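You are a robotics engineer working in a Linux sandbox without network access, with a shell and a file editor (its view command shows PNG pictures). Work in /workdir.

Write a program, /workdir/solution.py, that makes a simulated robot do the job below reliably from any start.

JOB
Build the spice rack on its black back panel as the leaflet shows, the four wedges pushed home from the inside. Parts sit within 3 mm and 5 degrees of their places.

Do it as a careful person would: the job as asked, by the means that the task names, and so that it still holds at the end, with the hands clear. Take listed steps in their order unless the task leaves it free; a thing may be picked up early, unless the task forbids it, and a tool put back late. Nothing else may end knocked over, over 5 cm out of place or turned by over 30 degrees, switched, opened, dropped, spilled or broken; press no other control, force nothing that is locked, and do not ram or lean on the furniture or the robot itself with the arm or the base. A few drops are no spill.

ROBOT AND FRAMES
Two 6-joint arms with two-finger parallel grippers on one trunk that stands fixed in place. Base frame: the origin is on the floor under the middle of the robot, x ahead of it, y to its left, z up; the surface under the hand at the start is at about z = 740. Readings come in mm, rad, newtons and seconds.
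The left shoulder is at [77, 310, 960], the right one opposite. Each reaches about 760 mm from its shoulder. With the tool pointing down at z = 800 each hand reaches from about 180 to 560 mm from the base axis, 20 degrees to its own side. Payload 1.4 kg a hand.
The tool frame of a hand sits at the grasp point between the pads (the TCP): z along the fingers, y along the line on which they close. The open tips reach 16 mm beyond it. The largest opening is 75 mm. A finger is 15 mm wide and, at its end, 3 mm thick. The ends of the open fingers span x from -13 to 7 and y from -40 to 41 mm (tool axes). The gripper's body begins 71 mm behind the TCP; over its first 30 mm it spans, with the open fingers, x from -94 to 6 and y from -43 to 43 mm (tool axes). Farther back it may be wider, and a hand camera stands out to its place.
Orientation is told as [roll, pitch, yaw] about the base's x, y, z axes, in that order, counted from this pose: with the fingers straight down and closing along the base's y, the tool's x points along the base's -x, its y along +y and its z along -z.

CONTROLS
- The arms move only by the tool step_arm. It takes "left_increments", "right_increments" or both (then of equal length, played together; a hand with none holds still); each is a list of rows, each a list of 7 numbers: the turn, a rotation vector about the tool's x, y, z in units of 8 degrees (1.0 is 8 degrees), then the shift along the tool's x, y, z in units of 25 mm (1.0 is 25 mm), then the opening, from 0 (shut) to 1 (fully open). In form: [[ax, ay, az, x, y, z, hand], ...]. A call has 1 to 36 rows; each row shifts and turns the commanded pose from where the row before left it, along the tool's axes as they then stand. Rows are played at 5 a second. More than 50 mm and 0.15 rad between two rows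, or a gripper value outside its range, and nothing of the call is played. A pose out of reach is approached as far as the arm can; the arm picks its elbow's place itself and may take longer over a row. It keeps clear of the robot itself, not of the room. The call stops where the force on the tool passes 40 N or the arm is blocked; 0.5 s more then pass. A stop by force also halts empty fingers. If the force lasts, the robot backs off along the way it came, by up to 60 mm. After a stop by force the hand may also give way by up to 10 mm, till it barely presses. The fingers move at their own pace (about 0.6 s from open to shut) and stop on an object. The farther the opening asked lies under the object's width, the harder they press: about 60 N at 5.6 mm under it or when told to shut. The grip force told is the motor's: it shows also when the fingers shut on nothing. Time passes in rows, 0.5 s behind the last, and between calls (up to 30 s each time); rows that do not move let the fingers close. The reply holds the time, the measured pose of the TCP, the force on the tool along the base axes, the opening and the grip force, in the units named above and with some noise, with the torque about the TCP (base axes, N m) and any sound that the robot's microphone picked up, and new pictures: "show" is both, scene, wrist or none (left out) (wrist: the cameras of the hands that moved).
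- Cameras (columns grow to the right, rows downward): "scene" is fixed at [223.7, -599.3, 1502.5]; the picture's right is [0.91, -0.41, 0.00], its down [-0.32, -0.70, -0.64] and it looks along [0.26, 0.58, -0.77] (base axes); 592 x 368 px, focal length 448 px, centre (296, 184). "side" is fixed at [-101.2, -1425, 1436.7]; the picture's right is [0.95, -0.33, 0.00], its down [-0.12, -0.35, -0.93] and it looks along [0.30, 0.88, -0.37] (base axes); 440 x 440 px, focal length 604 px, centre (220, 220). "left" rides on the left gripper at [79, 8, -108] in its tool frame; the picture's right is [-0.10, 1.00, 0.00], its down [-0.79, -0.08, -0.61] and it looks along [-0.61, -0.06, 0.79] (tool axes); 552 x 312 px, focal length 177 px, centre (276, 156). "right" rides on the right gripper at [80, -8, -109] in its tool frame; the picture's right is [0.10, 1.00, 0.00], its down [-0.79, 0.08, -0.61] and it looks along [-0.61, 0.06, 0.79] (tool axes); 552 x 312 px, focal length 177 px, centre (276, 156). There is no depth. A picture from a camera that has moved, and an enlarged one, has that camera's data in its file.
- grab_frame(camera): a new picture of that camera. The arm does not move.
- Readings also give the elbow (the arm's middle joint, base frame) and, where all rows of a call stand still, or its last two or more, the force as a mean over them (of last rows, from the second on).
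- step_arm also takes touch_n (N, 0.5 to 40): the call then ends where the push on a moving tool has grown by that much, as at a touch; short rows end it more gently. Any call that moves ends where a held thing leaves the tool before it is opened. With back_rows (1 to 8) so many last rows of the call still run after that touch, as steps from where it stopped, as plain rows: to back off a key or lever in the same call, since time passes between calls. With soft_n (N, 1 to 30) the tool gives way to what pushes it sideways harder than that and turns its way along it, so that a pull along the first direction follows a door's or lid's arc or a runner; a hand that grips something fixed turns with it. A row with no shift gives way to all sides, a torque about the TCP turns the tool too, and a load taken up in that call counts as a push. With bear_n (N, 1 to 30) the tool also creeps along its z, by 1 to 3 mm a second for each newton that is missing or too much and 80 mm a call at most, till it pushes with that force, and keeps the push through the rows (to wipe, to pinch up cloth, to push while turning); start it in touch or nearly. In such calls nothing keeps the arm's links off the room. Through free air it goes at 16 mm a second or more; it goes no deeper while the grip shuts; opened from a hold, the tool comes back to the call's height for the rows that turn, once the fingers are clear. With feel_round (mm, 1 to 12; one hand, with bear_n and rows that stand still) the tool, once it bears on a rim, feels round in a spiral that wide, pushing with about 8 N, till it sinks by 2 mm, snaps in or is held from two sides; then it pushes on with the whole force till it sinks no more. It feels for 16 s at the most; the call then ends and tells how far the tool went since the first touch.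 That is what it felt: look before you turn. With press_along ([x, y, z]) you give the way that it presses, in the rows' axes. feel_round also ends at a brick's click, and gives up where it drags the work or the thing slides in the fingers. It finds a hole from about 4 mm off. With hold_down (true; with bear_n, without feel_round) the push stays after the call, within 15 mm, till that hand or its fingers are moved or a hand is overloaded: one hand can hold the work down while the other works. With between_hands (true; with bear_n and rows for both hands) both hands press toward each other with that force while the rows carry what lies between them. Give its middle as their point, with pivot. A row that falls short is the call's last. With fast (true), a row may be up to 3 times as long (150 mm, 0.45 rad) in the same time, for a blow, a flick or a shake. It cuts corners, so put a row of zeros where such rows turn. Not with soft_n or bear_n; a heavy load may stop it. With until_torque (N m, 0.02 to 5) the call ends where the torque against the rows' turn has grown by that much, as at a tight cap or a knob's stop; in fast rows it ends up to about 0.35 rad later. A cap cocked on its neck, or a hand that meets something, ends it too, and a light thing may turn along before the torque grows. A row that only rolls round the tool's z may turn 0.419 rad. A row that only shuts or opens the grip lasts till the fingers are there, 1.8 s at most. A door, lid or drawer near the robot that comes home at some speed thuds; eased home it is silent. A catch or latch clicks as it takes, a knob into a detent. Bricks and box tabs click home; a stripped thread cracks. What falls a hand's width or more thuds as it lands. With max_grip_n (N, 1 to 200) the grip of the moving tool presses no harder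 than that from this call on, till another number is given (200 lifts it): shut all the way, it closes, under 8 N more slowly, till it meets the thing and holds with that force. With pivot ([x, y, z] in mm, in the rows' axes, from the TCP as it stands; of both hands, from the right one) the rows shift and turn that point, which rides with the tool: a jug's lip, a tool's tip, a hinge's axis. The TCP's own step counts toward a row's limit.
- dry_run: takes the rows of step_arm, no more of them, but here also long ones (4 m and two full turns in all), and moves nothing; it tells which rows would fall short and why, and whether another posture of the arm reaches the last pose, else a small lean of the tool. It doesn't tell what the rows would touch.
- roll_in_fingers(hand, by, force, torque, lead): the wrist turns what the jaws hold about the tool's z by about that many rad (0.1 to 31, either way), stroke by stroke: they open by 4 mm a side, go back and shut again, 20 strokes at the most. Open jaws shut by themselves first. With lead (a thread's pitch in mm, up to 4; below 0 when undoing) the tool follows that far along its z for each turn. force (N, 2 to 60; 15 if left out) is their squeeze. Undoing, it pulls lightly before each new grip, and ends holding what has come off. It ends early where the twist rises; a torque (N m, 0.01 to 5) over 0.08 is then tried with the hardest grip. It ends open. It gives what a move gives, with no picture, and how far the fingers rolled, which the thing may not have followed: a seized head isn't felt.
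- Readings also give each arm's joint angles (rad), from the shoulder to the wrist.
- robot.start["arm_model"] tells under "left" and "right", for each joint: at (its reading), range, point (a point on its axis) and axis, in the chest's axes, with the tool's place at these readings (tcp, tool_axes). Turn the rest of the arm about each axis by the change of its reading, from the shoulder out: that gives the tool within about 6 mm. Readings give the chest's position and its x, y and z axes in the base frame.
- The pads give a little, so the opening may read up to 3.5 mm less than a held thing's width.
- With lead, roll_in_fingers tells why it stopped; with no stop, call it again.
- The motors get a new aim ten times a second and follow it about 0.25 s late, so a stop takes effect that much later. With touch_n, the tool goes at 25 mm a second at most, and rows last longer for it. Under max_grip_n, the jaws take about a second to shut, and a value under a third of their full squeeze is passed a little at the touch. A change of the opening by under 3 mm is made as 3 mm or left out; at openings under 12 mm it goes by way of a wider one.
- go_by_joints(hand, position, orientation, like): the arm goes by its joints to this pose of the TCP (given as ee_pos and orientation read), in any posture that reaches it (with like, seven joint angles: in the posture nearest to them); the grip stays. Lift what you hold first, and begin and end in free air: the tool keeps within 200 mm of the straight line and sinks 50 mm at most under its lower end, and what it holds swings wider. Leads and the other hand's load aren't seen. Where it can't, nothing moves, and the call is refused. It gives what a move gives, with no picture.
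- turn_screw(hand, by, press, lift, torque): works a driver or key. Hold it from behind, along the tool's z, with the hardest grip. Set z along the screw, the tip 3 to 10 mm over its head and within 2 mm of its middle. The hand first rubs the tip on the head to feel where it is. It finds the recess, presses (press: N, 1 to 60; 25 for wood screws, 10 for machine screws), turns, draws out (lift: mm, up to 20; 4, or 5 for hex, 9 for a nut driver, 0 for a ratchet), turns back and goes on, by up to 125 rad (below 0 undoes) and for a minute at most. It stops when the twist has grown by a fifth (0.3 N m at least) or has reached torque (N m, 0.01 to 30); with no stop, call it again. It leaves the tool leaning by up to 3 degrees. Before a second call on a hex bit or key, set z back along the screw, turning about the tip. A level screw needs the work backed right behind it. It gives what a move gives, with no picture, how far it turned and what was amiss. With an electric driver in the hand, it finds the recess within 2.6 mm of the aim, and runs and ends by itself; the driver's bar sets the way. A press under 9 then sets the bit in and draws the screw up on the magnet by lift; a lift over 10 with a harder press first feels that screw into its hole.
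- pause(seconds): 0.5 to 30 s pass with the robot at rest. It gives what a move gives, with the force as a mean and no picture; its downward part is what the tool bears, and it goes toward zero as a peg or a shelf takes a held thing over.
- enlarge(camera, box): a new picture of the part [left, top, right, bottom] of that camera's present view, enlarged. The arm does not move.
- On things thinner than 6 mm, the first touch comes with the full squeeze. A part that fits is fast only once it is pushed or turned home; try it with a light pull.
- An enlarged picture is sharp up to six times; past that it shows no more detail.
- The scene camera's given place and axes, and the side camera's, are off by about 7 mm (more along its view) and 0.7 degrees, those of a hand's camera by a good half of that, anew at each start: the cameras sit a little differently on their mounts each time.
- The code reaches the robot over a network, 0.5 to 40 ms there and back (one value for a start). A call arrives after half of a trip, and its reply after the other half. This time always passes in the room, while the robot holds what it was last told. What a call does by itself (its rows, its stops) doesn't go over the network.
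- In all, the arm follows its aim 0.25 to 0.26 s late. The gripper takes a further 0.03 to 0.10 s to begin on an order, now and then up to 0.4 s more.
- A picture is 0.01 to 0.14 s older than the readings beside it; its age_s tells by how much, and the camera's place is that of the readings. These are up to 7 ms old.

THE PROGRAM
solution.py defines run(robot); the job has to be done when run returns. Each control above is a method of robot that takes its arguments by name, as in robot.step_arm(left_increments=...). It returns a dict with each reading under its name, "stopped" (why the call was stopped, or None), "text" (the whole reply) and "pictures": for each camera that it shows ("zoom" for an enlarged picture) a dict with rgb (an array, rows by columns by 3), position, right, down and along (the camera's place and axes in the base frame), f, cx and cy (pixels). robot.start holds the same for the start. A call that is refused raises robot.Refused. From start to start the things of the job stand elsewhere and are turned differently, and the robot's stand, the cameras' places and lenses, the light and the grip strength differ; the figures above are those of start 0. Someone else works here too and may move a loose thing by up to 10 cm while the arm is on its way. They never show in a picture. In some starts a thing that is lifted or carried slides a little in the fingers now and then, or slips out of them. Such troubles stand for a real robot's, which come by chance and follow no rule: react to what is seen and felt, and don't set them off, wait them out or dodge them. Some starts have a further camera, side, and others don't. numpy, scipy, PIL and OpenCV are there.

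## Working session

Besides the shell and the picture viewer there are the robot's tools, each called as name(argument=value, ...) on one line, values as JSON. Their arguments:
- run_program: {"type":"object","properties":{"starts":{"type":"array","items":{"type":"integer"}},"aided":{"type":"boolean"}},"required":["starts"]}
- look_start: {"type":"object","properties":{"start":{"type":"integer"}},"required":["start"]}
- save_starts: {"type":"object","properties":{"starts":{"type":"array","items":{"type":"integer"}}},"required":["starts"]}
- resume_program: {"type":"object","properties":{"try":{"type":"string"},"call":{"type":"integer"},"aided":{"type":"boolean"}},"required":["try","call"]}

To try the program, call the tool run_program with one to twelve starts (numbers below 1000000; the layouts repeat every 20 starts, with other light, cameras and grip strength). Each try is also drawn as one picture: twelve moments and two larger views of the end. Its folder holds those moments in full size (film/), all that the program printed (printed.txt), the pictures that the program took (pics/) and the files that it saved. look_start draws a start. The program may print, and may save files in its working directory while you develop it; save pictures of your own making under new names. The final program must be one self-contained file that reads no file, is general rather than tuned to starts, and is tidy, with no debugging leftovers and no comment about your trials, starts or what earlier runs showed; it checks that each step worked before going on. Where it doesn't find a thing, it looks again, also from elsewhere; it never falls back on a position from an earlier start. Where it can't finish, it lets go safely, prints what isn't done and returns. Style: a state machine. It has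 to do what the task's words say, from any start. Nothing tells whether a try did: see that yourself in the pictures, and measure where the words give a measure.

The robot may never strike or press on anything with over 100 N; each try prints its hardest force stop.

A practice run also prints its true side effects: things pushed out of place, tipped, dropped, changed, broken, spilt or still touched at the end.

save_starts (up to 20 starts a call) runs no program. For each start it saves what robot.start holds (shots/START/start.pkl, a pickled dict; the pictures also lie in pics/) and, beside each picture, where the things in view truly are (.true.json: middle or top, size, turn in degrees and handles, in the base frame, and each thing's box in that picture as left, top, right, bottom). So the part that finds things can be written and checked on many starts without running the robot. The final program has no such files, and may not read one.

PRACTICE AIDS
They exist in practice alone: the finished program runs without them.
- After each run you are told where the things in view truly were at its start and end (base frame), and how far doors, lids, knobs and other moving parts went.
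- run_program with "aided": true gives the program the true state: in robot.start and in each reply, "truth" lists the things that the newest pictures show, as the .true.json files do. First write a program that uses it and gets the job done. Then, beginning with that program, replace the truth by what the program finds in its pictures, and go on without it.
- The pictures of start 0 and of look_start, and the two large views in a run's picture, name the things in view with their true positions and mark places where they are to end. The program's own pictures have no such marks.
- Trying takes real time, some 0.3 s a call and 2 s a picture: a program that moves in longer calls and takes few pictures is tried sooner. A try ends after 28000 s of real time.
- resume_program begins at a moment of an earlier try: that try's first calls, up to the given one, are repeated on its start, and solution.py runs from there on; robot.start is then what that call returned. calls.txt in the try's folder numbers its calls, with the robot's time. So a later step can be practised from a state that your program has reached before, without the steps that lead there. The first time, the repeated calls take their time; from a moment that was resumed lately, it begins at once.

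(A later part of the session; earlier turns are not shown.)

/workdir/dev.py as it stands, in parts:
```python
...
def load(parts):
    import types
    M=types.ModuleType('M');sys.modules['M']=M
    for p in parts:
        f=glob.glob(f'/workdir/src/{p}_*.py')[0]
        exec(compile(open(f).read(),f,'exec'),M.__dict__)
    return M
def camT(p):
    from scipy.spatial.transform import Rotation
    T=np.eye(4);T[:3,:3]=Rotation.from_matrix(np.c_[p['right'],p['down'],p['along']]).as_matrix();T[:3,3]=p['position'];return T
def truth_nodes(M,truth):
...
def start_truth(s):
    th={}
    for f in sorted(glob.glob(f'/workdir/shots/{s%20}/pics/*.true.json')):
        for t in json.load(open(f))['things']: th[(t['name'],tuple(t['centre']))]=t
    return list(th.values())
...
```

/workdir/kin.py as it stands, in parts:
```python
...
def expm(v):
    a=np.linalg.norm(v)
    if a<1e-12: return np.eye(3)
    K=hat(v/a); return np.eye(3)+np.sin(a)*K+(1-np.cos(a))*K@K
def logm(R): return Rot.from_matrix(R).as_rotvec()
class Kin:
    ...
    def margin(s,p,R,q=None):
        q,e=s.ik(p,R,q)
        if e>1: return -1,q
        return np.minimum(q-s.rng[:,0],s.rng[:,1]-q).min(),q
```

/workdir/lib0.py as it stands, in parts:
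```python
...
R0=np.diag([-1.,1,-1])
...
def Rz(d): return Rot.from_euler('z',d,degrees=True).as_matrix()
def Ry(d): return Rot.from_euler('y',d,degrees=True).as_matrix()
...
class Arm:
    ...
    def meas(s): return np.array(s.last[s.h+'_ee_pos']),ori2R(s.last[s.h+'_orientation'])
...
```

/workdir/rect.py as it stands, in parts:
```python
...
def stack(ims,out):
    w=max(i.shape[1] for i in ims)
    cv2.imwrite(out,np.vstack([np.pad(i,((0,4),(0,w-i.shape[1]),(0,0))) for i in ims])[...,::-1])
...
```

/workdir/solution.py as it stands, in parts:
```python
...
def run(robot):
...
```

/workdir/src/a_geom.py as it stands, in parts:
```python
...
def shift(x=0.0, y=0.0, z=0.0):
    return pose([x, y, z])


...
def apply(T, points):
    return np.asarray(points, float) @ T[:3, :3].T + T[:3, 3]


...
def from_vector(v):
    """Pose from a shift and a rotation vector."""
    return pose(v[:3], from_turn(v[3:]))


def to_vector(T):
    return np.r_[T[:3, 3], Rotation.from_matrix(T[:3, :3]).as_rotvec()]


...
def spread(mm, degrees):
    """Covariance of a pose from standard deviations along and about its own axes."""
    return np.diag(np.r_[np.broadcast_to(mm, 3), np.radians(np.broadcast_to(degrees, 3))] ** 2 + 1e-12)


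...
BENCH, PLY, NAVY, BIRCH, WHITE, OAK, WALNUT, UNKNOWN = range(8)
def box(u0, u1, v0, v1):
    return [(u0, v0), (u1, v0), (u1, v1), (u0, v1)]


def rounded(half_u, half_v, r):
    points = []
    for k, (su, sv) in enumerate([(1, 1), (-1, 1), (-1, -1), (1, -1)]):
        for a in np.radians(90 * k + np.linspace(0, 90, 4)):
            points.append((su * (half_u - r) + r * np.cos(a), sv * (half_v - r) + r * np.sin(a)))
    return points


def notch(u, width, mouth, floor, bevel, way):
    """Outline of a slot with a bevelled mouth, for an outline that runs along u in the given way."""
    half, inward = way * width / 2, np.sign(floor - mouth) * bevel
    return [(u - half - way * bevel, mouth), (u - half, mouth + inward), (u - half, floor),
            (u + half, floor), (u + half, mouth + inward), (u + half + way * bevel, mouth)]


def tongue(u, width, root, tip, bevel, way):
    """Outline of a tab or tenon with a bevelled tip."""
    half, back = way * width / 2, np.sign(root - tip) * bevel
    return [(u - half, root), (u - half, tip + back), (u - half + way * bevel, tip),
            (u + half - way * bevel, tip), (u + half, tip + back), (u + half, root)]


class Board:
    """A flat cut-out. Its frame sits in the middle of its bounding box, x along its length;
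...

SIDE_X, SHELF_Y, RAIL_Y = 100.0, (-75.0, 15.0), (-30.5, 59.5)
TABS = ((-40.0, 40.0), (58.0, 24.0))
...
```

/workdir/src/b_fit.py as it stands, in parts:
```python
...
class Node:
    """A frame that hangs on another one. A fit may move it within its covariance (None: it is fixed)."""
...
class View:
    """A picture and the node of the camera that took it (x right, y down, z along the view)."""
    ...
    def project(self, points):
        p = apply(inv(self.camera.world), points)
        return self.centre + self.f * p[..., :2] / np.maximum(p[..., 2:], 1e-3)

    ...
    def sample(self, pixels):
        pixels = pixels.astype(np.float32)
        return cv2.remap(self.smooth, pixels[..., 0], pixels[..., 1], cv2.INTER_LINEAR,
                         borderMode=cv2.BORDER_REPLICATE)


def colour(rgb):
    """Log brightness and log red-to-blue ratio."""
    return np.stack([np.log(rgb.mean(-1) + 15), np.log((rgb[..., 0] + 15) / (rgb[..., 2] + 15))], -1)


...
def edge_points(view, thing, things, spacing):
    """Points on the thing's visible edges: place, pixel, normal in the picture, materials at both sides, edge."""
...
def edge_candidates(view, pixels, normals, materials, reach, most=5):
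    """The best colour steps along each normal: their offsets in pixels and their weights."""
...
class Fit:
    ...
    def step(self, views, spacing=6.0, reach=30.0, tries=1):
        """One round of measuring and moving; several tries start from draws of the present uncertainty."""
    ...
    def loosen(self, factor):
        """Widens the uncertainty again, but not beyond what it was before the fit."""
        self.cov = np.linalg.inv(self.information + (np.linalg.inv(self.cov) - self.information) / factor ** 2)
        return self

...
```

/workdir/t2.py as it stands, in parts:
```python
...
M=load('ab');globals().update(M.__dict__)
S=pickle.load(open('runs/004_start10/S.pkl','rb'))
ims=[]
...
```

run_program(starts=[5,6,7,17], aided=true)

```text
start 5: the program ran to its end; ended at 8 s after 17 calls; force stops 0; side effects: none; picture: runs/006_start5/film.png
truly, at the start (base frame, mm): spice rack back middle [491.0, -22.0, 746.0], turned 96.0 degrees; birch side panel middle [500.0, 210.0, 795.0], turned 0.0 degrees; white shelf strip middle [500.0, -215.0, 776.0], turned 0.0 degrees; oak guard rail middle [297.0, 85.0, 744.0], turned 79.0 degrees; walnut wedge middle [708.0, 268.0, 751.0], turned 7.0 degrees; walnut wedge middle [681.0, 360.0, 751.0], turned 63.0 degrees; birch side panel middle [500.0, 155.0, 795.0], turned 0.0 degrees; white shelf strip middle [500.0, -270.0, 776.0], turned 0.0 degrees; oak guard rail middle [300.0, -285.0, 744.0], turned -104.0 degrees; walnut wedge middle [635.0, -60.0, 751.0], turned 114.0 degrees; walnut wedge middle [512.0, -328.0, 751.0], turned -145.0 degrees; black divider middle [500.0, 265.0, 776.0], turned 0.0 degrees; green rocker switch middle [360.0, 510.0, 760.0], turned -90.0 degrees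; white rocker switch middle [440.0, 510.0, 760.0], turned -90.0 degrees; yellow rocker switch middle [520.0, 510.0, 760.0], turned -90.0 degrees; blue plug middle [297.0, -521.0, 747.0], turned 0.0 degrees
truly, at the end (base frame, mm): spice rack back middle [491.0, -22.0, 746.0], turned 96.0 degrees; birch side panel middle [500.0, 210.0, 795.0], turned 0.0 degrees; white shelf strip middle [500.0, -215.0, 776.0], turned 0.0 degrees; oak guard rail middle [297.0, 85.0, 744.0], turned 79.0 degrees; walnut wedge middle [708.0, 268.0, 751.0], turned 7.0 degrees; walnut wedge middle [681.0, 360.0, 751.0], turned 63.0 degrees; birch side panel middle [500.0, 155.0, 795.0], turned 0.0 degrees; white shelf strip middle [500.0, -270.0, 776.0], turned 0.0 degrees; oak guard rail middle [300.0, -285.0, 744.0], turned -104.0 degrees; walnut wedge middle [635.0, -60.0, 751.0], turned 114.0 degrees; walnut wedge middle [512.0, -328.0, 751.0], turned -145.0 degrees; black divider middle [500.0, 265.0, 776.0], turned 0.0 degrees; blue plug middle [297.0, -521.0, 747.0], turned 0.0 degrees; green rocker switch middle [360.0, 510.0, 760.0], turned -90.0 degrees; blue plug middle [342.0, -521.0, 747.0], turned 0.0 degrees; clear fuse cover middle [335.0, 630.0, 752.0], turned -90.0 degrees

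start 6: the program ran to its end; ended at 8 s after 17 calls; force stops 0; side effects: none; picture: runs/006_start6/film.png
truly, at the start (base frame, mm): spice rack back middle [454.0, -25.0, 746.0], turned -99.0 degrees; birch side panel middle [450.0, 210.0, 795.0], turned 0.0 degrees; white shelf strip middle [450.0, -215.0, 776.0], turned 0.0 degrees; oak guard rail middle [277.0, 123.0, 744.0], turned -84.0 degrees; walnut wedge middle [567.0, 324.0, 751.0], turned 72.0 degrees; walnut wedge middle [477.0, 328.0, 751.0], turned -9.0 degrees; birch side panel middle [450.0, 155.0, 795.0], turned 0.0 degrees; white shelf strip middle [450.0, -270.0, 776.0], turned 0.0 degrees; oak guard rail middle [276.0, -249.0, 744.0], turned 87.0 degrees; walnut wedge middle [293.0, -71.0, 751.0], turned 73.0 degrees; walnut wedge middle [564.0, -381.0, 751.0], turned 108.0 degrees; black divider middle [450.0, 265.0, 776.0], turned 0.0 degrees; white rocker switch middle [390.0, 510.0, 760.0], turned -90.0 degrees; green rocker switch middle [310.0, 510.0, 760.0], turned -90.0 degrees; yellow rocker switch middle [470.0, 510.0, 760.0], turned -90.0 degrees; leaflet middle [715.0, -121.0, 873.0], turned -87.0 degrees
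truly, at the end (base frame, mm): spice rack back middle [454.0, -25.0, 746.0], turned -99.0 degrees; birch side panel middle [450.0, 210.0, 795.0], turned 0.0 degrees; white shelf strip middle [450.0, -215.0, 776.0], turned 0.0 degrees; oak guard rail middle [277.0, 123.0, 744.0], turned -84.0 degrees; walnut wedge middle [567.0, 324.0, 751.0], turned 72.0 degrees; walnut wedge middle [477.0, 328.0, 751.0], turned -9.0 degrees; birch side panel middle [450.0, 155.0, 795.0], turned 0.0 degrees; white shelf strip middle [450.0, -270.0, 776.0], turned 0.0 degrees; oak guard rail middle [276.0, -249.0, 744.0], turned 87.0 degrees; walnut wedge middle [293.0, -71.0, 751.0], turned 73.0 degrees; walnut wedge middle [564.0, -381.0, 751.0], turned 108.0 degrees; black divider middle [450.0, 265.0, 776.0], turned 0.0 degrees; blue plug middle [247.0, -521.0, 747.0], turned 0.0 degrees; green rocker switch middle [310.0, 510.0, 760.0], turned -90.0 degrees; blue plug middle [292.0, -521.0, 747.0], turned 0.0 degrees; green plug middle [332.0, -521.0, 747.0], turned 0.0 degrees

start 7: the program ran to its end; ended at 7 s after 17 calls; force stops 0; side effects: none; picture: runs/006_start7/film.png
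truly, at the start (base frame, mm): spice rack back middle [528.0, -33.0, 746.0], turned -101.0 degrees; birch side panel middle [500.0, 210.0, 795.0], turned 0.0 degrees; white shelf strip middle [500.0, -215.0, 776.0], turned 0.0 degrees; oak guard rail middle [610.0, 311.0, 744.0], turned 177.0 degrees; walnut wedge middle [367.0, 252.0, 751.0], turned -81.0 degrees; walnut wedge middle [539.0, 368.0, 751.0], turned -155.0 degrees; birch side panel middle [500.0, 155.0, 795.0], turned 0.0 degrees; white shelf strip middle [500.0, -270.0, 776.0], turned 0.0 degrees; oak guard rail middle [324.0, -38.0, 744.0], turned 67.0 degrees; walnut wedge middle [475.0, -367.0, 751.0], turned 4.0 degrees; walnut wedge middle [511.0, -424.0, 751.0], turned -64.0 degrees; black divider middle [500.0, 265.0, 776.0], turned 0.0 degrees; green rocker switch middle [360.0, 510.0, 760.0], turned -90.0 degrees; clear fuse cover middle [335.0, 630.0, 752.0], turned -90.0 degrees; white rocker switch middle [440.0, 510.0, 760.0], turned -90.0 degrees; yellow rocker switch middle [520.0, 510.0, 760.0], turned -90.0 degrees
truly, at the end (base frame, mm): spice rack back middle [528.0, -33.0, 746.0], turned -101.0 degrees; birch side panel middle [500.0, 210.0, 795.0], turned 0.0 degrees; white shelf strip middle [500.0, -215.0, 776.0], turned 0.0 degrees; oak guard rail middle [610.0, 311.0, 744.0], turned 177.0 degrees; walnut wedge middle [367.0, 252.0, 751.0], turned -81.0 degrees; walnut wedge middle [539.0, 368.0, 751.0], turned -155.0 degrees; birch side panel middle [500.0, 155.0, 795.0], turned 0.0 degrees; white shelf strip middle [500.0, -270.0, 776.0], turned 0.0 degrees; oak guard rail middle [324.0, -38.0, 744.0], turned 67.0 degrees; walnut wedge middle [475.0, -367.0, 751.0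], turned 4.0 degrees; walnut wedge middle [511.0, -424.0, 751.0], turned -64.0 degrees; black divider middle [500.0, 265.0, 776.0], turned 0.0 degrees; blue plug middle [297.0, -521.0, 747.0], turned 0.0 degrees; blue plug middle [342.0, -521.0, 747.0], turned 0.0 degrees; green rocker switch middle [360.0, 510.0, 760.0], turned -90.0 degrees; clear fuse cover middle [335.0, 630.0, 752.0], turned -90.0 degrees

start 17: the program ran to its end; ended at 8 s after 17 calls; force stops 0; side effects: none; picture: runs/006_start17/film.png
truly, at the start (base frame, mm): spice rack back middle [489.0, -35.0, 746.0], turned -88.0 degrees; birch side panel middle [450.0, 210.0, 795.0], turned 0.0 degrees; white shelf strip middle [450.0, -215.0, 776.0], turned 0.0 degrees; oak guard rail middle [278.0, 103.0, 744.0], turned 73.0 degrees; walnut wedge middle [302.0, 356.0, 751.0], turned 114.0 degrees; walnut wedge middle [428.0, 334.0, 751.0], turned 162.0 degrees; birch side panel middle [450.0, 155.0, 795.0], turned 0.0 degrees; white shelf strip middle [450.0, -270.0, 776.0], turned 0.0 degrees; oak guard rail middle [260.0, -169.0, 744.0], turned -93.0 degrees; walnut wedge middle [477.0, -420.0, 751.0], turned 70.0 degrees; walnut wedge middle [385.0, -416.0, 751.0], turned -109.0 degrees; black divider middle [450.0, 265.0, 776.0], turned 0.0 degrees; green plug middle [332.0, -521.0, 747.0], turned 0.0 degrees; green plug middle [377.0, -521.0, 747.0], turned 0.0 degrees; blue plug middle [292.0, -521.0, 747.0], turned 0.0 degrees; blue plug middle [247.0, -521.0, 747.0], turned 0.0 degrees
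truly, at the end (base frame, mm): spice rack back middle [489.0, -35.0, 746.0], turned -88.0 degrees; birch side panel middle [450.0, 210.0, 795.0], turned 0.0 degrees; white shelf strip middle [450.0, -215.0, 776.0], turned 0.0 degrees; oak guard rail middle [278.0, 103.0, 744.0], turned 73.0 degrees; walnut wedge middle [302.0, 356.0, 751.0], turned 114.0 degrees; walnut wedge middle [428.0, 334.0, 751.0], turned 162.0 degrees; birch side panel middle [450.0, 155.0, 795.0], turned 0.0 degrees; white shelf strip middle [450.0, -270.0, 776.0], turned 0.0 degrees; oak guard rail middle [260.0, -169.0, 744.0], turned -93.0 degrees; walnut wedge middle [477.0, -420.0, 751.0], turned 70.0 degrees; walnut wedge middle [385.0, -416.0, 751.0], turned -109.0 degrees; black divider middle [450.0, 265.0, 776.0], turned 0.0 degrees; blue plug middle [247.0, -521.0, 747.0], turned 0.0 degrees; green rocker switch middle [310.0, 510.0, 760.0], turned -90.0 degrees; blue plug middle [292.0, -521.0, 747.0], turned 0.0 degrees; green plug middle [332.0, -521.0, 747.0], turned 0.0 degrees
```

```bash
cd /workdir; cat > geo.py <<'E'
from dev import *
M=load('ab');globals().update(M.__dict__)
def world(s):
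    th=truth_nodes(M,start_truth(s))
    cle=[Node(t.local@shift(0,sg*(t.board.size[1]/2+4.5),11-t.board.size[2]/2),board=CLEAT) for t in th if t.board in(SIDE,SHELF,DIVIDER) for sg in(-1,1)]
    for t in th:
        t.cov=spread([.4,.4,.05],[.05,.05,.4]) if t.board in(BACK,RAIL,WEDGE) else spread([.2,.3,.05],[1,.05,.2])
    return th,cle
data={b:[] for b in (BACK,SIDE,SHELF,DIVIDER,RAIL,WEDGE)}
def collect(F,vs,t):
    rows=[]
    for v in vs:
        pts,px,n,m,e=edge_points(v,t,F.things,4)
        if len(pts)<5: continue
        off,w=edge_candidates(v,px,n,m,np.full(len(px),3.))
        r=off[:,0];ok=(w[:,0]>.2)&(w[:,1]<.5*w[:,0])
        E=t.board.edges[e];Rb=t.board.plane[:3,:3];out=E[:,2]@Rb
        face=np.abs(out[:,2])>.5
        inpl=out*[1,1,0]@Rb.T@t.world[:3,:3].T;thick=out*[0,0,1]@Rb.T@t.world[:3,:3].T
        sens=((v.project(pts+inpl*.1)-px)*n).sum(1)/.1;st=((v.project(pts+thick*.1)-px)*n).sum(1)/.1
        a=(E[:,0]@Rb)[:,:2];seg=np.argmin(np.linalg.norm(a[:,None]-t.board.start,axis=2),1)
        tone=colour(v.sample(np.stack([px+(r[:,None]-2)*n,px+(r[:,None]+2)*n],1)));dl=tone[:,1,0]-tone[:,0,0]
        J=np.zeros((len(pts),6))
        for k in range(6):
            d=np.zeros(6);d[k]=1e-3 if k<3 else 1e-5
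            J[:,k]=((v.project(apply(t.world@from_vector(d)@inv(t.world),pts))-px)*n).sum(1)/d[k]
        k=ok&face
        rows.append(np.c_[r,sens,st,dl,seg,J][k])
    if rows and sum(map(len,rows))>40: data[t.board].append(np.vstack(rows))
for f in glob.glob('runs/00[56]_*/S.pkl'):
    s=int(f.split('start')[1].split('/')[0]);sc,S=pickle.load(open(f,'rb'));th,cle=world(s)
    cam=Node(camT(sc),spread([8,8,14],.9));v=View(sc,cam)
    F=Fit(th,cle,[v]).step([v],6,30,200).loosen(6).step([v],6,10)
    vs=[View(p,cam) for t,p in S]
    F.loosen(4).step(vs,10,10,5).loosen(3).step(vs,10,5)
    print(s,to_vector(inv(camT(sc))@cam.local)*[1,1,1,57,57,57],np.array([F.found[t] for t in th]))
    for t in th:
        if F.found[t]>.5: collect(F,vs,t)
for s in pickle.load(open('runs/004_start10/S.pkl','rb')):
    th,cle=world(10);cam=Node(camT(s['full']),spread(8,2))
    def mask(p):
        P=np.array([[228,126],[140,210],[140,240],[190,312],[400,312],[450,230],[330,125],[316,125],[316,215],[236,215],[236,126]],float)
        m=np.zeros((312,552),'u1');cv2.fillPoly(m,[np.rint((P-[276,156])*p['f']/176.7+[p['cx'],p['cy']]).astype('i4')],1);return m
    v=View(s['full'],cam,mask(s['full']));F=Fit(th,cle,[v]).step([v],8,30,200).loosen(8).step([v],6,10,1)
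    vs=[View(p,cam,mask(p)) for p in s['tiles']];F.loosen(4).step([v]+vs,8,8,1)
    for t in th:
        if F.found[t]>.5: collect(F,vs,t)
for name in 'BACK SIDE SHELF DIVIDER RAIL WEDGE'.split():
    b=getattr(M,name);D=data[b];ns=len(b.start);A=np.zeros((sum(map(len,D)),ns+2+6*len(D)));y=[];i=0
    for k,d in enumerate(D):
        I=np.arange(i,i+len(d));i+=len(d)
        A[I,d[:,4].astype(int)]=d[:,1];A[I,ns]=d[:,2];A[I,ns+1]=np.tanh(d[:,3]*1.5);A[i-len(d):i,ns+2+6*k:ns+8+6*k]=d[:,5:];y.append(d[:,0])
    y=np.concatenate(y)
    outer=[(abs(abs(a[k])-b.half[k])<1e-6 and abs(r[k])<1e-6) for a,r in zip(b.start,b.run) for k in(0,1)]
    outer=np.array(outer).reshape(-1,2).any(1)
    pri=np.r_[np.where(outer,1e3,.3),1e3,.01,np.tile([.3,.3,.3,3e3,3e3,3e3],len(D))]
    w=np.ones(len(y))
    for it in range(15):
        H=(A.T*w)@A+np.diag(pri);x=np.linalg.solve(H,(A.T*w)@y);r=y-A@x;w=1/(1+(r/.4)**2)
    print(name,len(D),'bias',x[ns+1].round(2),'mad',np.median(abs(r)).round(2))
    o=[]
    for j in range(ns):
        n=(A[:,j]!=0).sum()
        if n>8 and not outer[j]:
            a=b.start[j]+[0,b.half[1] if b.plane[1,1]<.5 else 0];e=a+b.run[j]
            o.append('(%.1f,%.1f)-(%.1f,%.1f) n%d %+.2f'%(*a,*e,n,x[j]))
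    print('; '.join(o))
E
python3 geo.py
```

```text
5 [-7.59 -4.65 12.2   0.09  0.44 -0.27] [0.63 0.62 0.9  0.89 0.88 0.93 0.5  0.67 0.86 0.85 0.98 0.71]
17 [  1.12  -2.52 -15.54  -0.46  -1.14   0.05] [0.86 0.61 0.87 0.61 0.98 0.99 0.76 0.97 0.64 0.81 0.96 0.45]
19 [-4.12 -7.06 -7.86 -0.14 -0.11  0.32] [0.1  0.44 0.25 0.64 1.   0.98 0.41 0.37 0.5  1.   1.   0.52]
7 [-1.7   6.48 -9.69 -0.41  0.53 -0.11] [0.89 0.55 0.89 0.92 0.5  0.98 0.79 0.97 0.83 1.   0.89 0.32]
18 [-13.39  -0.9    6.26   0.08  -0.64  -0.12] [0.71 0.56 0.87 0.9  0.78 1.   0.8  0.98 0.7  1.   0.83 0.64]
6 [ 2.19 -4.17 -3.44 -0.51 -0.4  -0.69] [0.51 0.62 0.77 0.81 0.99 1.   0.51 0.56 0.67 1.   0.61 0.68]
BACK 15 bias -0.08 mad 0.07
(130.0,92.0)-(128.9,96.0) n21 +0.01; (128.9,96.0)-(126.0,98.9) n22 -0.01; (126.0,98.9)-(122.0,100.0) n24 -0.03; (-122.0,100.0)-(-126.0,98.9) n10 +0.01; (-126.0,98.9)-(-128.9,96.0) n17 -0.02; (-128.9,96.0)-(-130.0,92.0) n19 +0.02; (-130.0,-92.0)-(-128.9,-96.0) n20 +0.04; (-128.9,-96.0)-(-126.0,-98.9) n24 -0.01; (-126.0,-98.9)-(-122.0,-100.0) n24 -0.03; (122.0,-100.0)-(126.0,-98.9) n27 -0.02; (126.0,-98.9)-(128.9,-96.0) n33 -0.01; (128.9,-96.0)-(130.0,-92.0) n30 +0.04; (-106.5,-19.5)-(-93.5,-19.5) n64 +0.17; (-93.5,-19.5)-(-93.5,-60.5) n263 +0.19; (-93.5,-60.5)-(-106.5,-60.5) n20 +0.37; (-106.5,-60.5)-(-106.5,-19.5) n273 +0.17; (-106.5,70.5)-(-93.5,70.5) n47 +1.22; (-93.5,70.5)-(-93.5,45.5) n83 +0.20; (-93.5,45.5)-(-106.5,45.5) n18 -0.77; (-106.5,45.5)-(-106.5,70.5) n105 +0.21; (93.5,-19.5)-(106.5,-19.5) n74 +0.26; (106.5,-19.5)-(106.5,-60.5) n369 +0.14; (106.5,-60.5)-(93.5,-60.5) n26 +0.18; (93.5,-60.5)-(93.5,-19.5) n168 +0.25; (93.5,70.5)-(106.5,70.5) n66 +1.26; (106.5,70.5)-(106.5,45.5) n208 +0.18; (106.5,45.5)-(93.5,45.5) n27 -0.69; (93.5,45.5)-(93.5,70.5) n73 +0.19
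SIDE 16 bias -0.11 mad 0.12
(-95.0,11.0)-(-60.0,11.0) n260 -0.50; (-20.0,11.0)-(46.0,11.0) n62 -0.46; (46.0,11.0)-(46.0,1.0) n21 +1.05; (70.0,1.0)-(70.0,11.0) n10 -0.99; (70.0,11.0)-(95.0,11.0) n138 -0.49; (95.0,59.0)-(91.5,67.5) n177 +0.14; (91.5,67.5)-(83.0,71.0) n224 +0.42; (83.0,71.0)-(70.5,71.0) n269 +0.44; (70.5,71.0)-(70.5,95.0) n232 -1.48; (70.5,95.0)-(67.5,98.0) n54 -1.22; (51.5,98.0)-(48.5,95.0) n86 +1.03; (48.5,95.0)-(48.5,71.0) n243 +1.54; (48.5,71.0)-(21.3,71.0) n586 +0.50; (21.3,71.0)-(19.8,69.5) n17 +0.27; (19.8,69.5)-(19.8,41.0) n298 -0.00; (19.8,41.0)-(10.2,41.0) n183 +0.27; (10.2,41.0)-(10.2,69.5) n494 +0.01; (10.2,69.5)-(8.7,71.0) n19 +0.18; (8.7,71.0)-(-19.5,71.0) n600 +0.43; (-19.5,71.0)-(-19.5,95.0) n341 -1.48; (-19.5,95.0)-(-22.5,98.0) n93 -1.14; (-38.5,98.0)-(-41.5,95.0) n102 +1.02; (-41.5,95.0)-(-41.5,71.0) n309 +1.51; (-41.5,71.0)-(-68.7,71.0) n718 +0.44; (-68.7,71.0)-(-70.2,69.5) n26 +0.32; (-70.2,69.5)-(-70.2,41.0) n315 +0.00; (-70.2,41.0)-(-79.8,41.0) n118 +0.23; (-79.8,41.0)-(-79.8,69.5) n220 -0.01; (-79.8,69.5)-(-81.3,71.0) n32 +0.17; (-81.3,71.0)-(-95.0,71.0) n372 +0.45; (-35.3,88.5)-(-25.7,88.5) n79 -0.30; (-25.7,88.5)-(-25.7,80.0) n76 +1.53; (-25.7,80.0)-(-35.3,80.0) n100 +0.17; (-35.3,80.0)-(-35.3,88.5) n46 +0.86; (54.7,88.5)-(64.3,88.5) n49 -0.19; (64.3,88.5)-(64.3,80.0) n43 +1.50; (64.3,80.0)-(54.7,80.0) n69 +0.15; (54.7,80.0)-(54.7,88.5) n57 +0.90
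SHELF 24 bias -0.09 mad 0.08
(-107.8,0.0)-(-106.3,1.5) n17 -0.01; (-106.3,1.5)-(-106.3,30.0) n297 +0.07; (-106.3,30.0)-(-93.7,30.0) n196 -0.21; (-93.7,30.0)-(-93.7,1.5) n402 +0.03; (-93.7,1.5)-(-92.2,0.0) n25 -0.06; (93.7,1.5)-(93.7,30.0) n208 +0.03; (93.7,30.0)-(106.3,30.0) n131 -0.19; (106.3,30.0)-(106.3,1.5) n235 +0.05; (106.3,1.5)-(107.8,0.0) n10 -0.01; (122.0,56.0)-(118.0,60.0) n129 -0.05; (6.3,60.0)-(4.8,58.5) n43 -0.02; (4.8,58.5)-(4.8,30.0) n465 +0.01; (4.8,30.0)-(-4.8,30.0) n201 -0.24; (-4.8,30.0)-(-4.8,58.5) n459 +0.04; (-4.8,58.5)-(-6.3,60.0) n42 +0.01; (-118.0,60.0)-(-122.0,56.0) n154 +0.01
DIVIDER 5 bias -0.26 mad 0.06
(-49.8,1.5)-(-49.8,30.0) n39 +0.04; (40.2,1.5)-(40.2,30.0) n42 -0.00; (49.8,30.0)-(49.8,1.5) n10 +0.30; (61.0,57.0)-(58.0,60.0) n22 -0.68; (-58.0,60.0)-(-61.0,57.0) n49 -0.66
RAIL 24 bias 0.03 mad 0.08
(127.0,12.0)-(126.3,14.5) n45 -0.30; (126.3,14.5)-(124.5,16.3) n39 -0.49; (124.5,16.3)-(122.0,17.0) n48 -0.29; (-122.0,17.0)-(-124.5,16.3) n17 -0.35; (-124.5,16.3)-(-126.3,14.5) n24 -0.43; (-126.3,14.5)-(-127.0,12.0) n39 -0.20; (-127.0,-12.0)-(-126.3,-14.5) n22 -0.25; (-126.3,-14.5)-(-124.5,-16.3) n19 -0.40; (-124.5,-16.3)-(-122.0,-17.0) n17 -0.23; (122.0,-17.0)-(124.5,-16.3) n35 -0.30; (124.5,-16.3)-(126.3,-14.5) n32 -0.43; (126.3,-14.5)-(127.0,-12.0) n36 -0.25; (-106.3,11.3)-(-93.7,11.3) n26 +0.11; (-93.7,11.3)-(-93.7,-11.3) n59 +0.06; (-93.7,-11.3)-(-106.3,-11.3) n32 +0.13; (-106.3,-11.3)-(-106.3,11.3) n134 +0.08; (93.7,11.3)-(106.3,11.3) n70 +0.15; (106.3,11.3)-(106.3,-11.3) n97 +0.11; (106.3,-11.3)-(93.7,-11.3) n65 +0.12; (93.7,-11.3)-(93.7,11.3) n232 +0.10
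WEDGE 35 bias -0.14 mad 0.09
(22.0,0.0)-(23.0,1.0) n13 -0.01; (23.0,5.5)-(6.0,8.0) n1060 -0.07; (6.0,8.0)-(-7.0,8.0) n674 +0.02; (-7.0,8.0)-(-7.0,19.0) n357 +0.02; (-7.0,19.0)-(-10.0,22.0) n209 +0.00; (-20.0,22.0)-(-23.0,19.0) n261 -0.02
```

```bash
cd /workdir; python3 - <<'E'
s=open('src/a_geom.py').read()
i=s.index('SIDE_X, SHELF_Y');j=s.index('CLEAT =')
s=s[:i]+'''SIDE_X, SHELF_Y, RAIL_Y = 100.0, (-75.0, 15.0), (-32.0, 58.0)
TABS = ((-40.0, 40.0), (57.0, 24.0))

BACK = Board(rounded(130, 100, 8),
             [box(x - 6.3, x + 6.3, y - w / 2 - 0.3, y + w / 2 + 0.3) for x in (-SIDE_X, SIDE_X) for y, w in TABS],
             12, False, NAVY)
SIDE = Board([(-95, 11.5)] + tongue(*TABS[0], 11.5, 0, 1, 1) + tongue(*TABS[1], 11.5, 0, 1, 1)
             + [(95, 11.5), (95, 59.5), (91.5, 68), (83, 71.5)]
             + tongue(RAIL_Y[1], 22, 71.5, 98, 3, -1) + notch(SHELF_Y[1], 9.6, 71.5, 41.3, 1.5, -1)
             + tongue(RAIL_Y[0], 22, 71.5, 98, 3, -1) + notch(SHELF_Y[0], 9.6, 71.5, 41.3, 1.5, -1) + [(-95, 71.5)],
             [box(y - 4.8, y + 4.8, 80.2, 88.8) for y in RAIL_Y], 12, True, BIRCH)
SHELF = Board([(-122, 0)] + notch(-SIDE_X, 12.6, 0, 30.2, 1.5, 1) + notch(SIDE_X, 12.6, 0, 30.2, 1.5, 1)
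              + [(122, 0), (122, 56), (118, 60)] + notch(0, 9.6, 60, 29.8, 1.5, -1) + [(-118, 60), (-122, 56)],
              [], 9, True, WHITE)
DIVIDER = Board([(-61, 0)] + notch(-45, 9.6, 0, 30.2, 1.5, 1) + notch(45, 9.6, 0, 30.2, 1.5, 1)
                + [(61, 0), (61, 56), (57, 60), (-57, 60), (-61, 56)], [], 9, True, NAVY)
RAIL = Board(rounded(127, 17, 6), [box(x - 6.3, x + 6.3, -11.3, 11.3) for x in (-SIDE_X, SIDE_X)], 9, False, OAK)
WEDGE = Board([(-23, 0), (22, 0), (23, 1), (23, 5.5), (6.5, 8), (-7, 8), (-7, 19), (-10, 22), (-20, 22), (-23, 19)],
              [], 9, True, WALNUT)
'''+s[j:]
open('src/a_geom.py','w').write(s)
E
python3 geo.py | grep -A1 -E '^(SIDE|WEDGE)'
```

```text
SIDE 19 bias -0.11 mad 0.11
(-95.0,11.5)-(-60.0,11.5) n342 -0.04; (-60.0,11.5)-(-60.0,1.0) n10 -0.15; (-20.0,11.5)-(45.0,11.5) n79 +0.05; (45.0,11.5)-(45.0,1.0) n23 +0.07; (69.0,1.0)-(69.0,11.5) n15 +0.01; (69.0,11.5)-(95.0,11.5) n147 +0.03; (95.0,59.5)-(91.5,68.0) n188 -0.07; (91.5,68.0)-(83.0,71.5) n230 -0.06; (83.0,71.5)-(69.0,71.5) n303 -0.09; (69.0,71.5)-(69.0,95.0) n364 -0.02; (69.0,95.0)-(66.0,98.0) n59 -0.15; (50.0,98.0)-(47.0,95.0) n100 +0.00; (47.0,95.0)-(47.0,71.5) n240 +0.08; (47.0,71.5)-(21.3,71.5) n597 +0.02; (21.3,71.5)-(19.8,70.0) n19 -0.02; (19.8,70.0)-(19.8,41.3) n340 +0.03; (19.8,41.3)-(10.2,41.3) n223 -0.04; (10.2,41.3)-(10.2,70.0) n548 -0.01; (10.2,70.0)-(8.7,71.5) n21 -0.13; (8.7,71.5)-(-21.0,71.5) n722 -0.04; (-21.0,71.5)-(-21.0,95.0) n427 -0.02; (-21.0,95.0)-(-24.0,98.0) n110 -0.02; (-40.0,98.0)-(-43.0,95.0) n116 +0.01; (-43.0,95.0)-(-43.0,71.5) n375 +0.05; (-43.0,71.5)-(-68.7,71.5) n778 -0.01; (-68.7,71.5)-(-70.2,70.0) n34 +0.03; (-70.2,70.0)-(-70.2,41.3) n416 +0.03; (-70.2,41.3)-(-79.8,41.3) n128 -0.03; (-79.8,41.3)-(-79.8,70.0) n310 -0.03; (-79.8,70.0)-(-81.3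,71.5) n47 -0.05; (-81.3,71.5)-(-95.0,71.5) n466 +0.02; (-36.8,88.8)-(-27.2,88.8) n82 -0.11; (-27.2,88.8)-(-27.2,80.2) n81 +0.10; (-27.2,80.2)-(-36.8,80.2) n129 +0.01; (-36.8,80.2)-(-36.8,88.8) n33 +1.53; (53.2,88.8)-(62.8,88.8) n60 +1.96; (62.8,88.8)-(62.8,80.2) n44 +0.11; (62.8,80.2)-(53.2,80.2) n102 -0.04; (53.2,80.2)-(53.2,88.8) n43 +1.66
--
WEDGE 34 bias -0.14 mad 0.09
(22.0,0.0)-(23.0,1.0) n13 -0.01; (23.0,5.5)-(6.5,8.0) n1025 -0.10; (6.5,8.0)-(-7.0,8.0) n702 +0.01; (-7.0,8.0)-(-7.0,19.0) n357 +0.02; (-7.0,19.0)-(-10.0,22.0) n203 +0.00; (-20.0,22.0)-(-23.0,19.0) n256 -0.02
```

```bash
cd /workdir
cat > solution.py <<'E'
import os,sys
sys.path.insert(0,'/workdir')
from lib0 import *
from kin import *
def go(A,p,R,n=1,g=None):
    for i in range(n):
        A.p,A.R=A.meas();A.go(p,R,g=g,show='none')
def run(robot):
    A=Arm(robot,'right');L=Arm(robot,'left');S=[]
    rng=np.random.default_rng(1)
    go(L,[260,450,1000],R0);go(A,[260,-450,1000],R0)
    def snap(H,tag,zoom=True):
        pics=[robot.grab_frame(camera=H.h)['pictures'][H.h]]
        if zoom: pics.append(robot.enlarge(camera=H.h,box=[138,0,414,156])['pictures']['zoom'])
        S.append(dict(tag=tag,hand=H.h,pics=pics,read={k:v for k,v in H.last.items() if k not in('pictures','truth')}))
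    x0=[t['centre'][0] for t in robot.start['truth'] if 'birch' in t['name']][0]
    for H,sg in((A,-1),(L,1)):
        K=Kin(robot.start['arm_model'][H.h])
        go(H,[300,sg*400,900],Ry(8)@R0,2)
        for g in (1,.6,.3,0,1):
            H.go(H.p,g=g,hold=3,show='none')
            S.append(dict(tag='finger',hand=H.h,pics=[robot.grab_frame(camera=H.h)['pictures'][H.h],robot.enlarge(camera=H.h,box=[184,104,368,208])['pictures']['zoom']],read={k:v for k,v in H.last.items() if k not in('pictures','truth')}))
        n=0
        while n<22:
            p=np.array([rng.uniform(330,x0+30),sg*rng.uniform(-30,260),rng.uniform(880,920)])
            yaw=rng.uniform(-90,90);R=Rz(yaw)@Ry(-rng.uniform(0,25))@R0
            ok=True;pm,Rm=H.meas()
            for s in np.linspace(0.2,1,5):
                m,q=K.margin(pm+(p-pm)*s,Rm@expm(logm(Rm.T@R)*s),np.array([-sg*0*.3,.7,1.0,1.2,1.57,0]))
                ok&=m>.08
            if not ok: continue
            go(H,p,R,2);snap(H,'pose');n+=1
        go(H,[x0-60,sg*100,900],Ry(-15)@R0,2)
        for ax in (0,1,2):
            for d in [1.5]*3+[-1.5]*5+[1.5]*2:
                H.go(H.p+np.eye(3)[ax]*d,show='none');snap(H,'fine%d'%ax)
        go(H,[260,sg*450,1000],R0)
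    pickle.dump((robot.start['arm_model'],S),open('S.pkl','wb'))
E
```

```text
(no output)
```

run_program(starts=[3,12], aided=true)

```text
start 3: the program ran to its end; ended at 244 s after 398 calls; force stops 0; side effects: none; picture: runs/007_start3/film.png
truly, at the start (base frame, mm): spice rack back middle [462.0, -14.0, 746.0], turned -91.0 degrees; birch side panel middle [450.0, 210.0, 795.0], turned 0.0 degrees; white shelf strip middle [450.0, -215.0, 776.0], turned 0.0 degrees; oak guard rail middle [278.0, 142.0, 744.0], turned -87.0 degrees; walnut wedge middle [289.0, 347.0, 751.0], turned 77.0 degrees; walnut wedge middle [591.0, 291.0, 751.0], turned -119.0 degrees; birch side panel middle [450.0, 155.0, 795.0], turned 0.0 degrees; white shelf strip middle [450.0, -270.0, 776.0], turned 0.0 degrees; oak guard rail middle [275.0, -205.0, 744.0], turned -84.0 degrees; walnut wedge middle [581.0, -181.0, 751.0], turned -6.0 degrees; walnut wedge middle [452.0, -393.0, 751.0], turned -31.0 degrees; black divider middle [450.0, 265.0, 776.0], turned 0.0 degrees; green rocker switch middle [310.0, 510.0, 760.0], turned -90.0 degrees; white rocker switch middle [390.0, 510.0, 760.0], turned -90.0 degrees; clear fuse cover middle [285.0, 630.0, 752.0], turned -90.0 degrees; yellow rocker switch middle [470.0, 510.0, 760.0], turned -90.0 degrees
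truly, at the end (base frame, mm): spice rack back middle [462.0, -14.0, 746.0], turned -91.0 degrees; birch side panel middle [450.0, 210.0, 795.0], turned 0.0 degrees; white shelf strip middle [450.0, -215.0, 776.0], turned 0.0 degrees; oak guard rail middle [278.0, 142.0, 744.0], turned -87.0 degrees; walnut wedge middle [289.0, 347.0, 751.0], turned 77.0 degrees; walnut wedge middle [591.0, 291.0, 751.0], turned -119.0 degrees; birch side panel middle [450.0, 155.0, 795.0], turned 0.0 degrees; white shelf strip middle [450.0, -270.0, 776.0], turned 0.0 degrees; oak guard rail middle [275.0, -205.0, 744.0], turned -84.0 degrees; walnut wedge middle [581.0, -181.0, 751.0], turned -6.0 degrees; walnut wedge middle [452.0, -393.0, 751.0], turned -31.0 degrees; black divider middle [450.0, 265.0, 776.0], turned 0.0 degrees; green rocker switch middle [310.0, 510.0, 760.0], turned -90.0 degrees; blue plug middle [247.0, -521.0, 747.0], turned 0.0 degrees; blue plug middle [292.0, -521.0, 747.0], turned 0.0 degrees; green plug middle [332.0, -521.0, 747.0], turned 0.0 degrees

start 12: the program ran to its end; ended at 240 s after 398 calls; force stops 0; side effects: none; picture: runs/007_start12/film.png
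truly, at the start (base frame, mm): spice rack back middle [505.0, -33.0, 746.0], turned -80.0 degrees; birch side panel middle [500.0, 210.0, 795.0], turned 0.0 degrees; white shelf strip middle [500.0, -215.0, 776.0], turned 0.0 degrees; oak guard rail middle [329.0, 101.0, 744.0], turned -93.0 degrees; walnut wedge middle [471.0, 355.0, 751.0], turned -161.0 degrees; walnut wedge middle [597.0, 260.0, 751.0], turned -40.0 degrees; birch side panel middle [500.0, 155.0, 795.0], turned 0.0 degrees; white shelf strip middle [500.0, -270.0, 776.0], turned 0.0 degrees; oak guard rail middle [319.0, -214.0, 744.0], turned -79.0 degrees; walnut wedge middle [396.0, -394.0, 751.0], turned -58.0 degrees; walnut wedge middle [518.0, -390.0, 751.0], turned 108.0 degrees; black divider middle [500.0, 265.0, 776.0], turned 0.0 degrees; leaflet middle [750.0, 75.0, 873.0], turned -87.0 degrees
truly, at the end (base frame, mm): spice rack back middle [505.0, -33.0, 746.0], turned -80.0 degrees; birch side panel middle [500.0, 210.0, 795.0], turned 0.0 degrees; white shelf strip middle [500.0, -215.0, 776.0], turned 0.0 degrees; oak guard rail middle [329.0, 101.0, 744.0], turned -93.0 degrees; walnut wedge middle [471.0, 355.0, 751.0], turned -161.0 degrees; walnut wedge middle [597.0, 260.0, 751.0], turned -40.0 degrees; birch side panel middle [500.0, 155.0, 795.0], turned 0.0 degrees; white shelf strip middle [500.0, -270.0, 776.0], turned 0.0 degrees; oak guard rail middle [319.0, -214.0, 744.0], turned -79.0 degrees; walnut wedge middle [396.0, -394.0, 751.0], turned -58.0 degrees; walnut wedge middle [518.0, -390.0, 751.0], turned 108.0 degrees; black divider middle [500.0, 265.0, 776.0], turned 0.0 degrees; green rocker switch middle [360.0, 510.0, 760.0], turned -90.0 degrees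; blue plug middle [297.0, -521.0, 747.0], turned 0.0 degrees; blue plug middle [342.0, -521.0, 747.0], turned 0.0 degrees; green plug middle [382.0, -521.0, 747.0], turned 0.0 degrees
```

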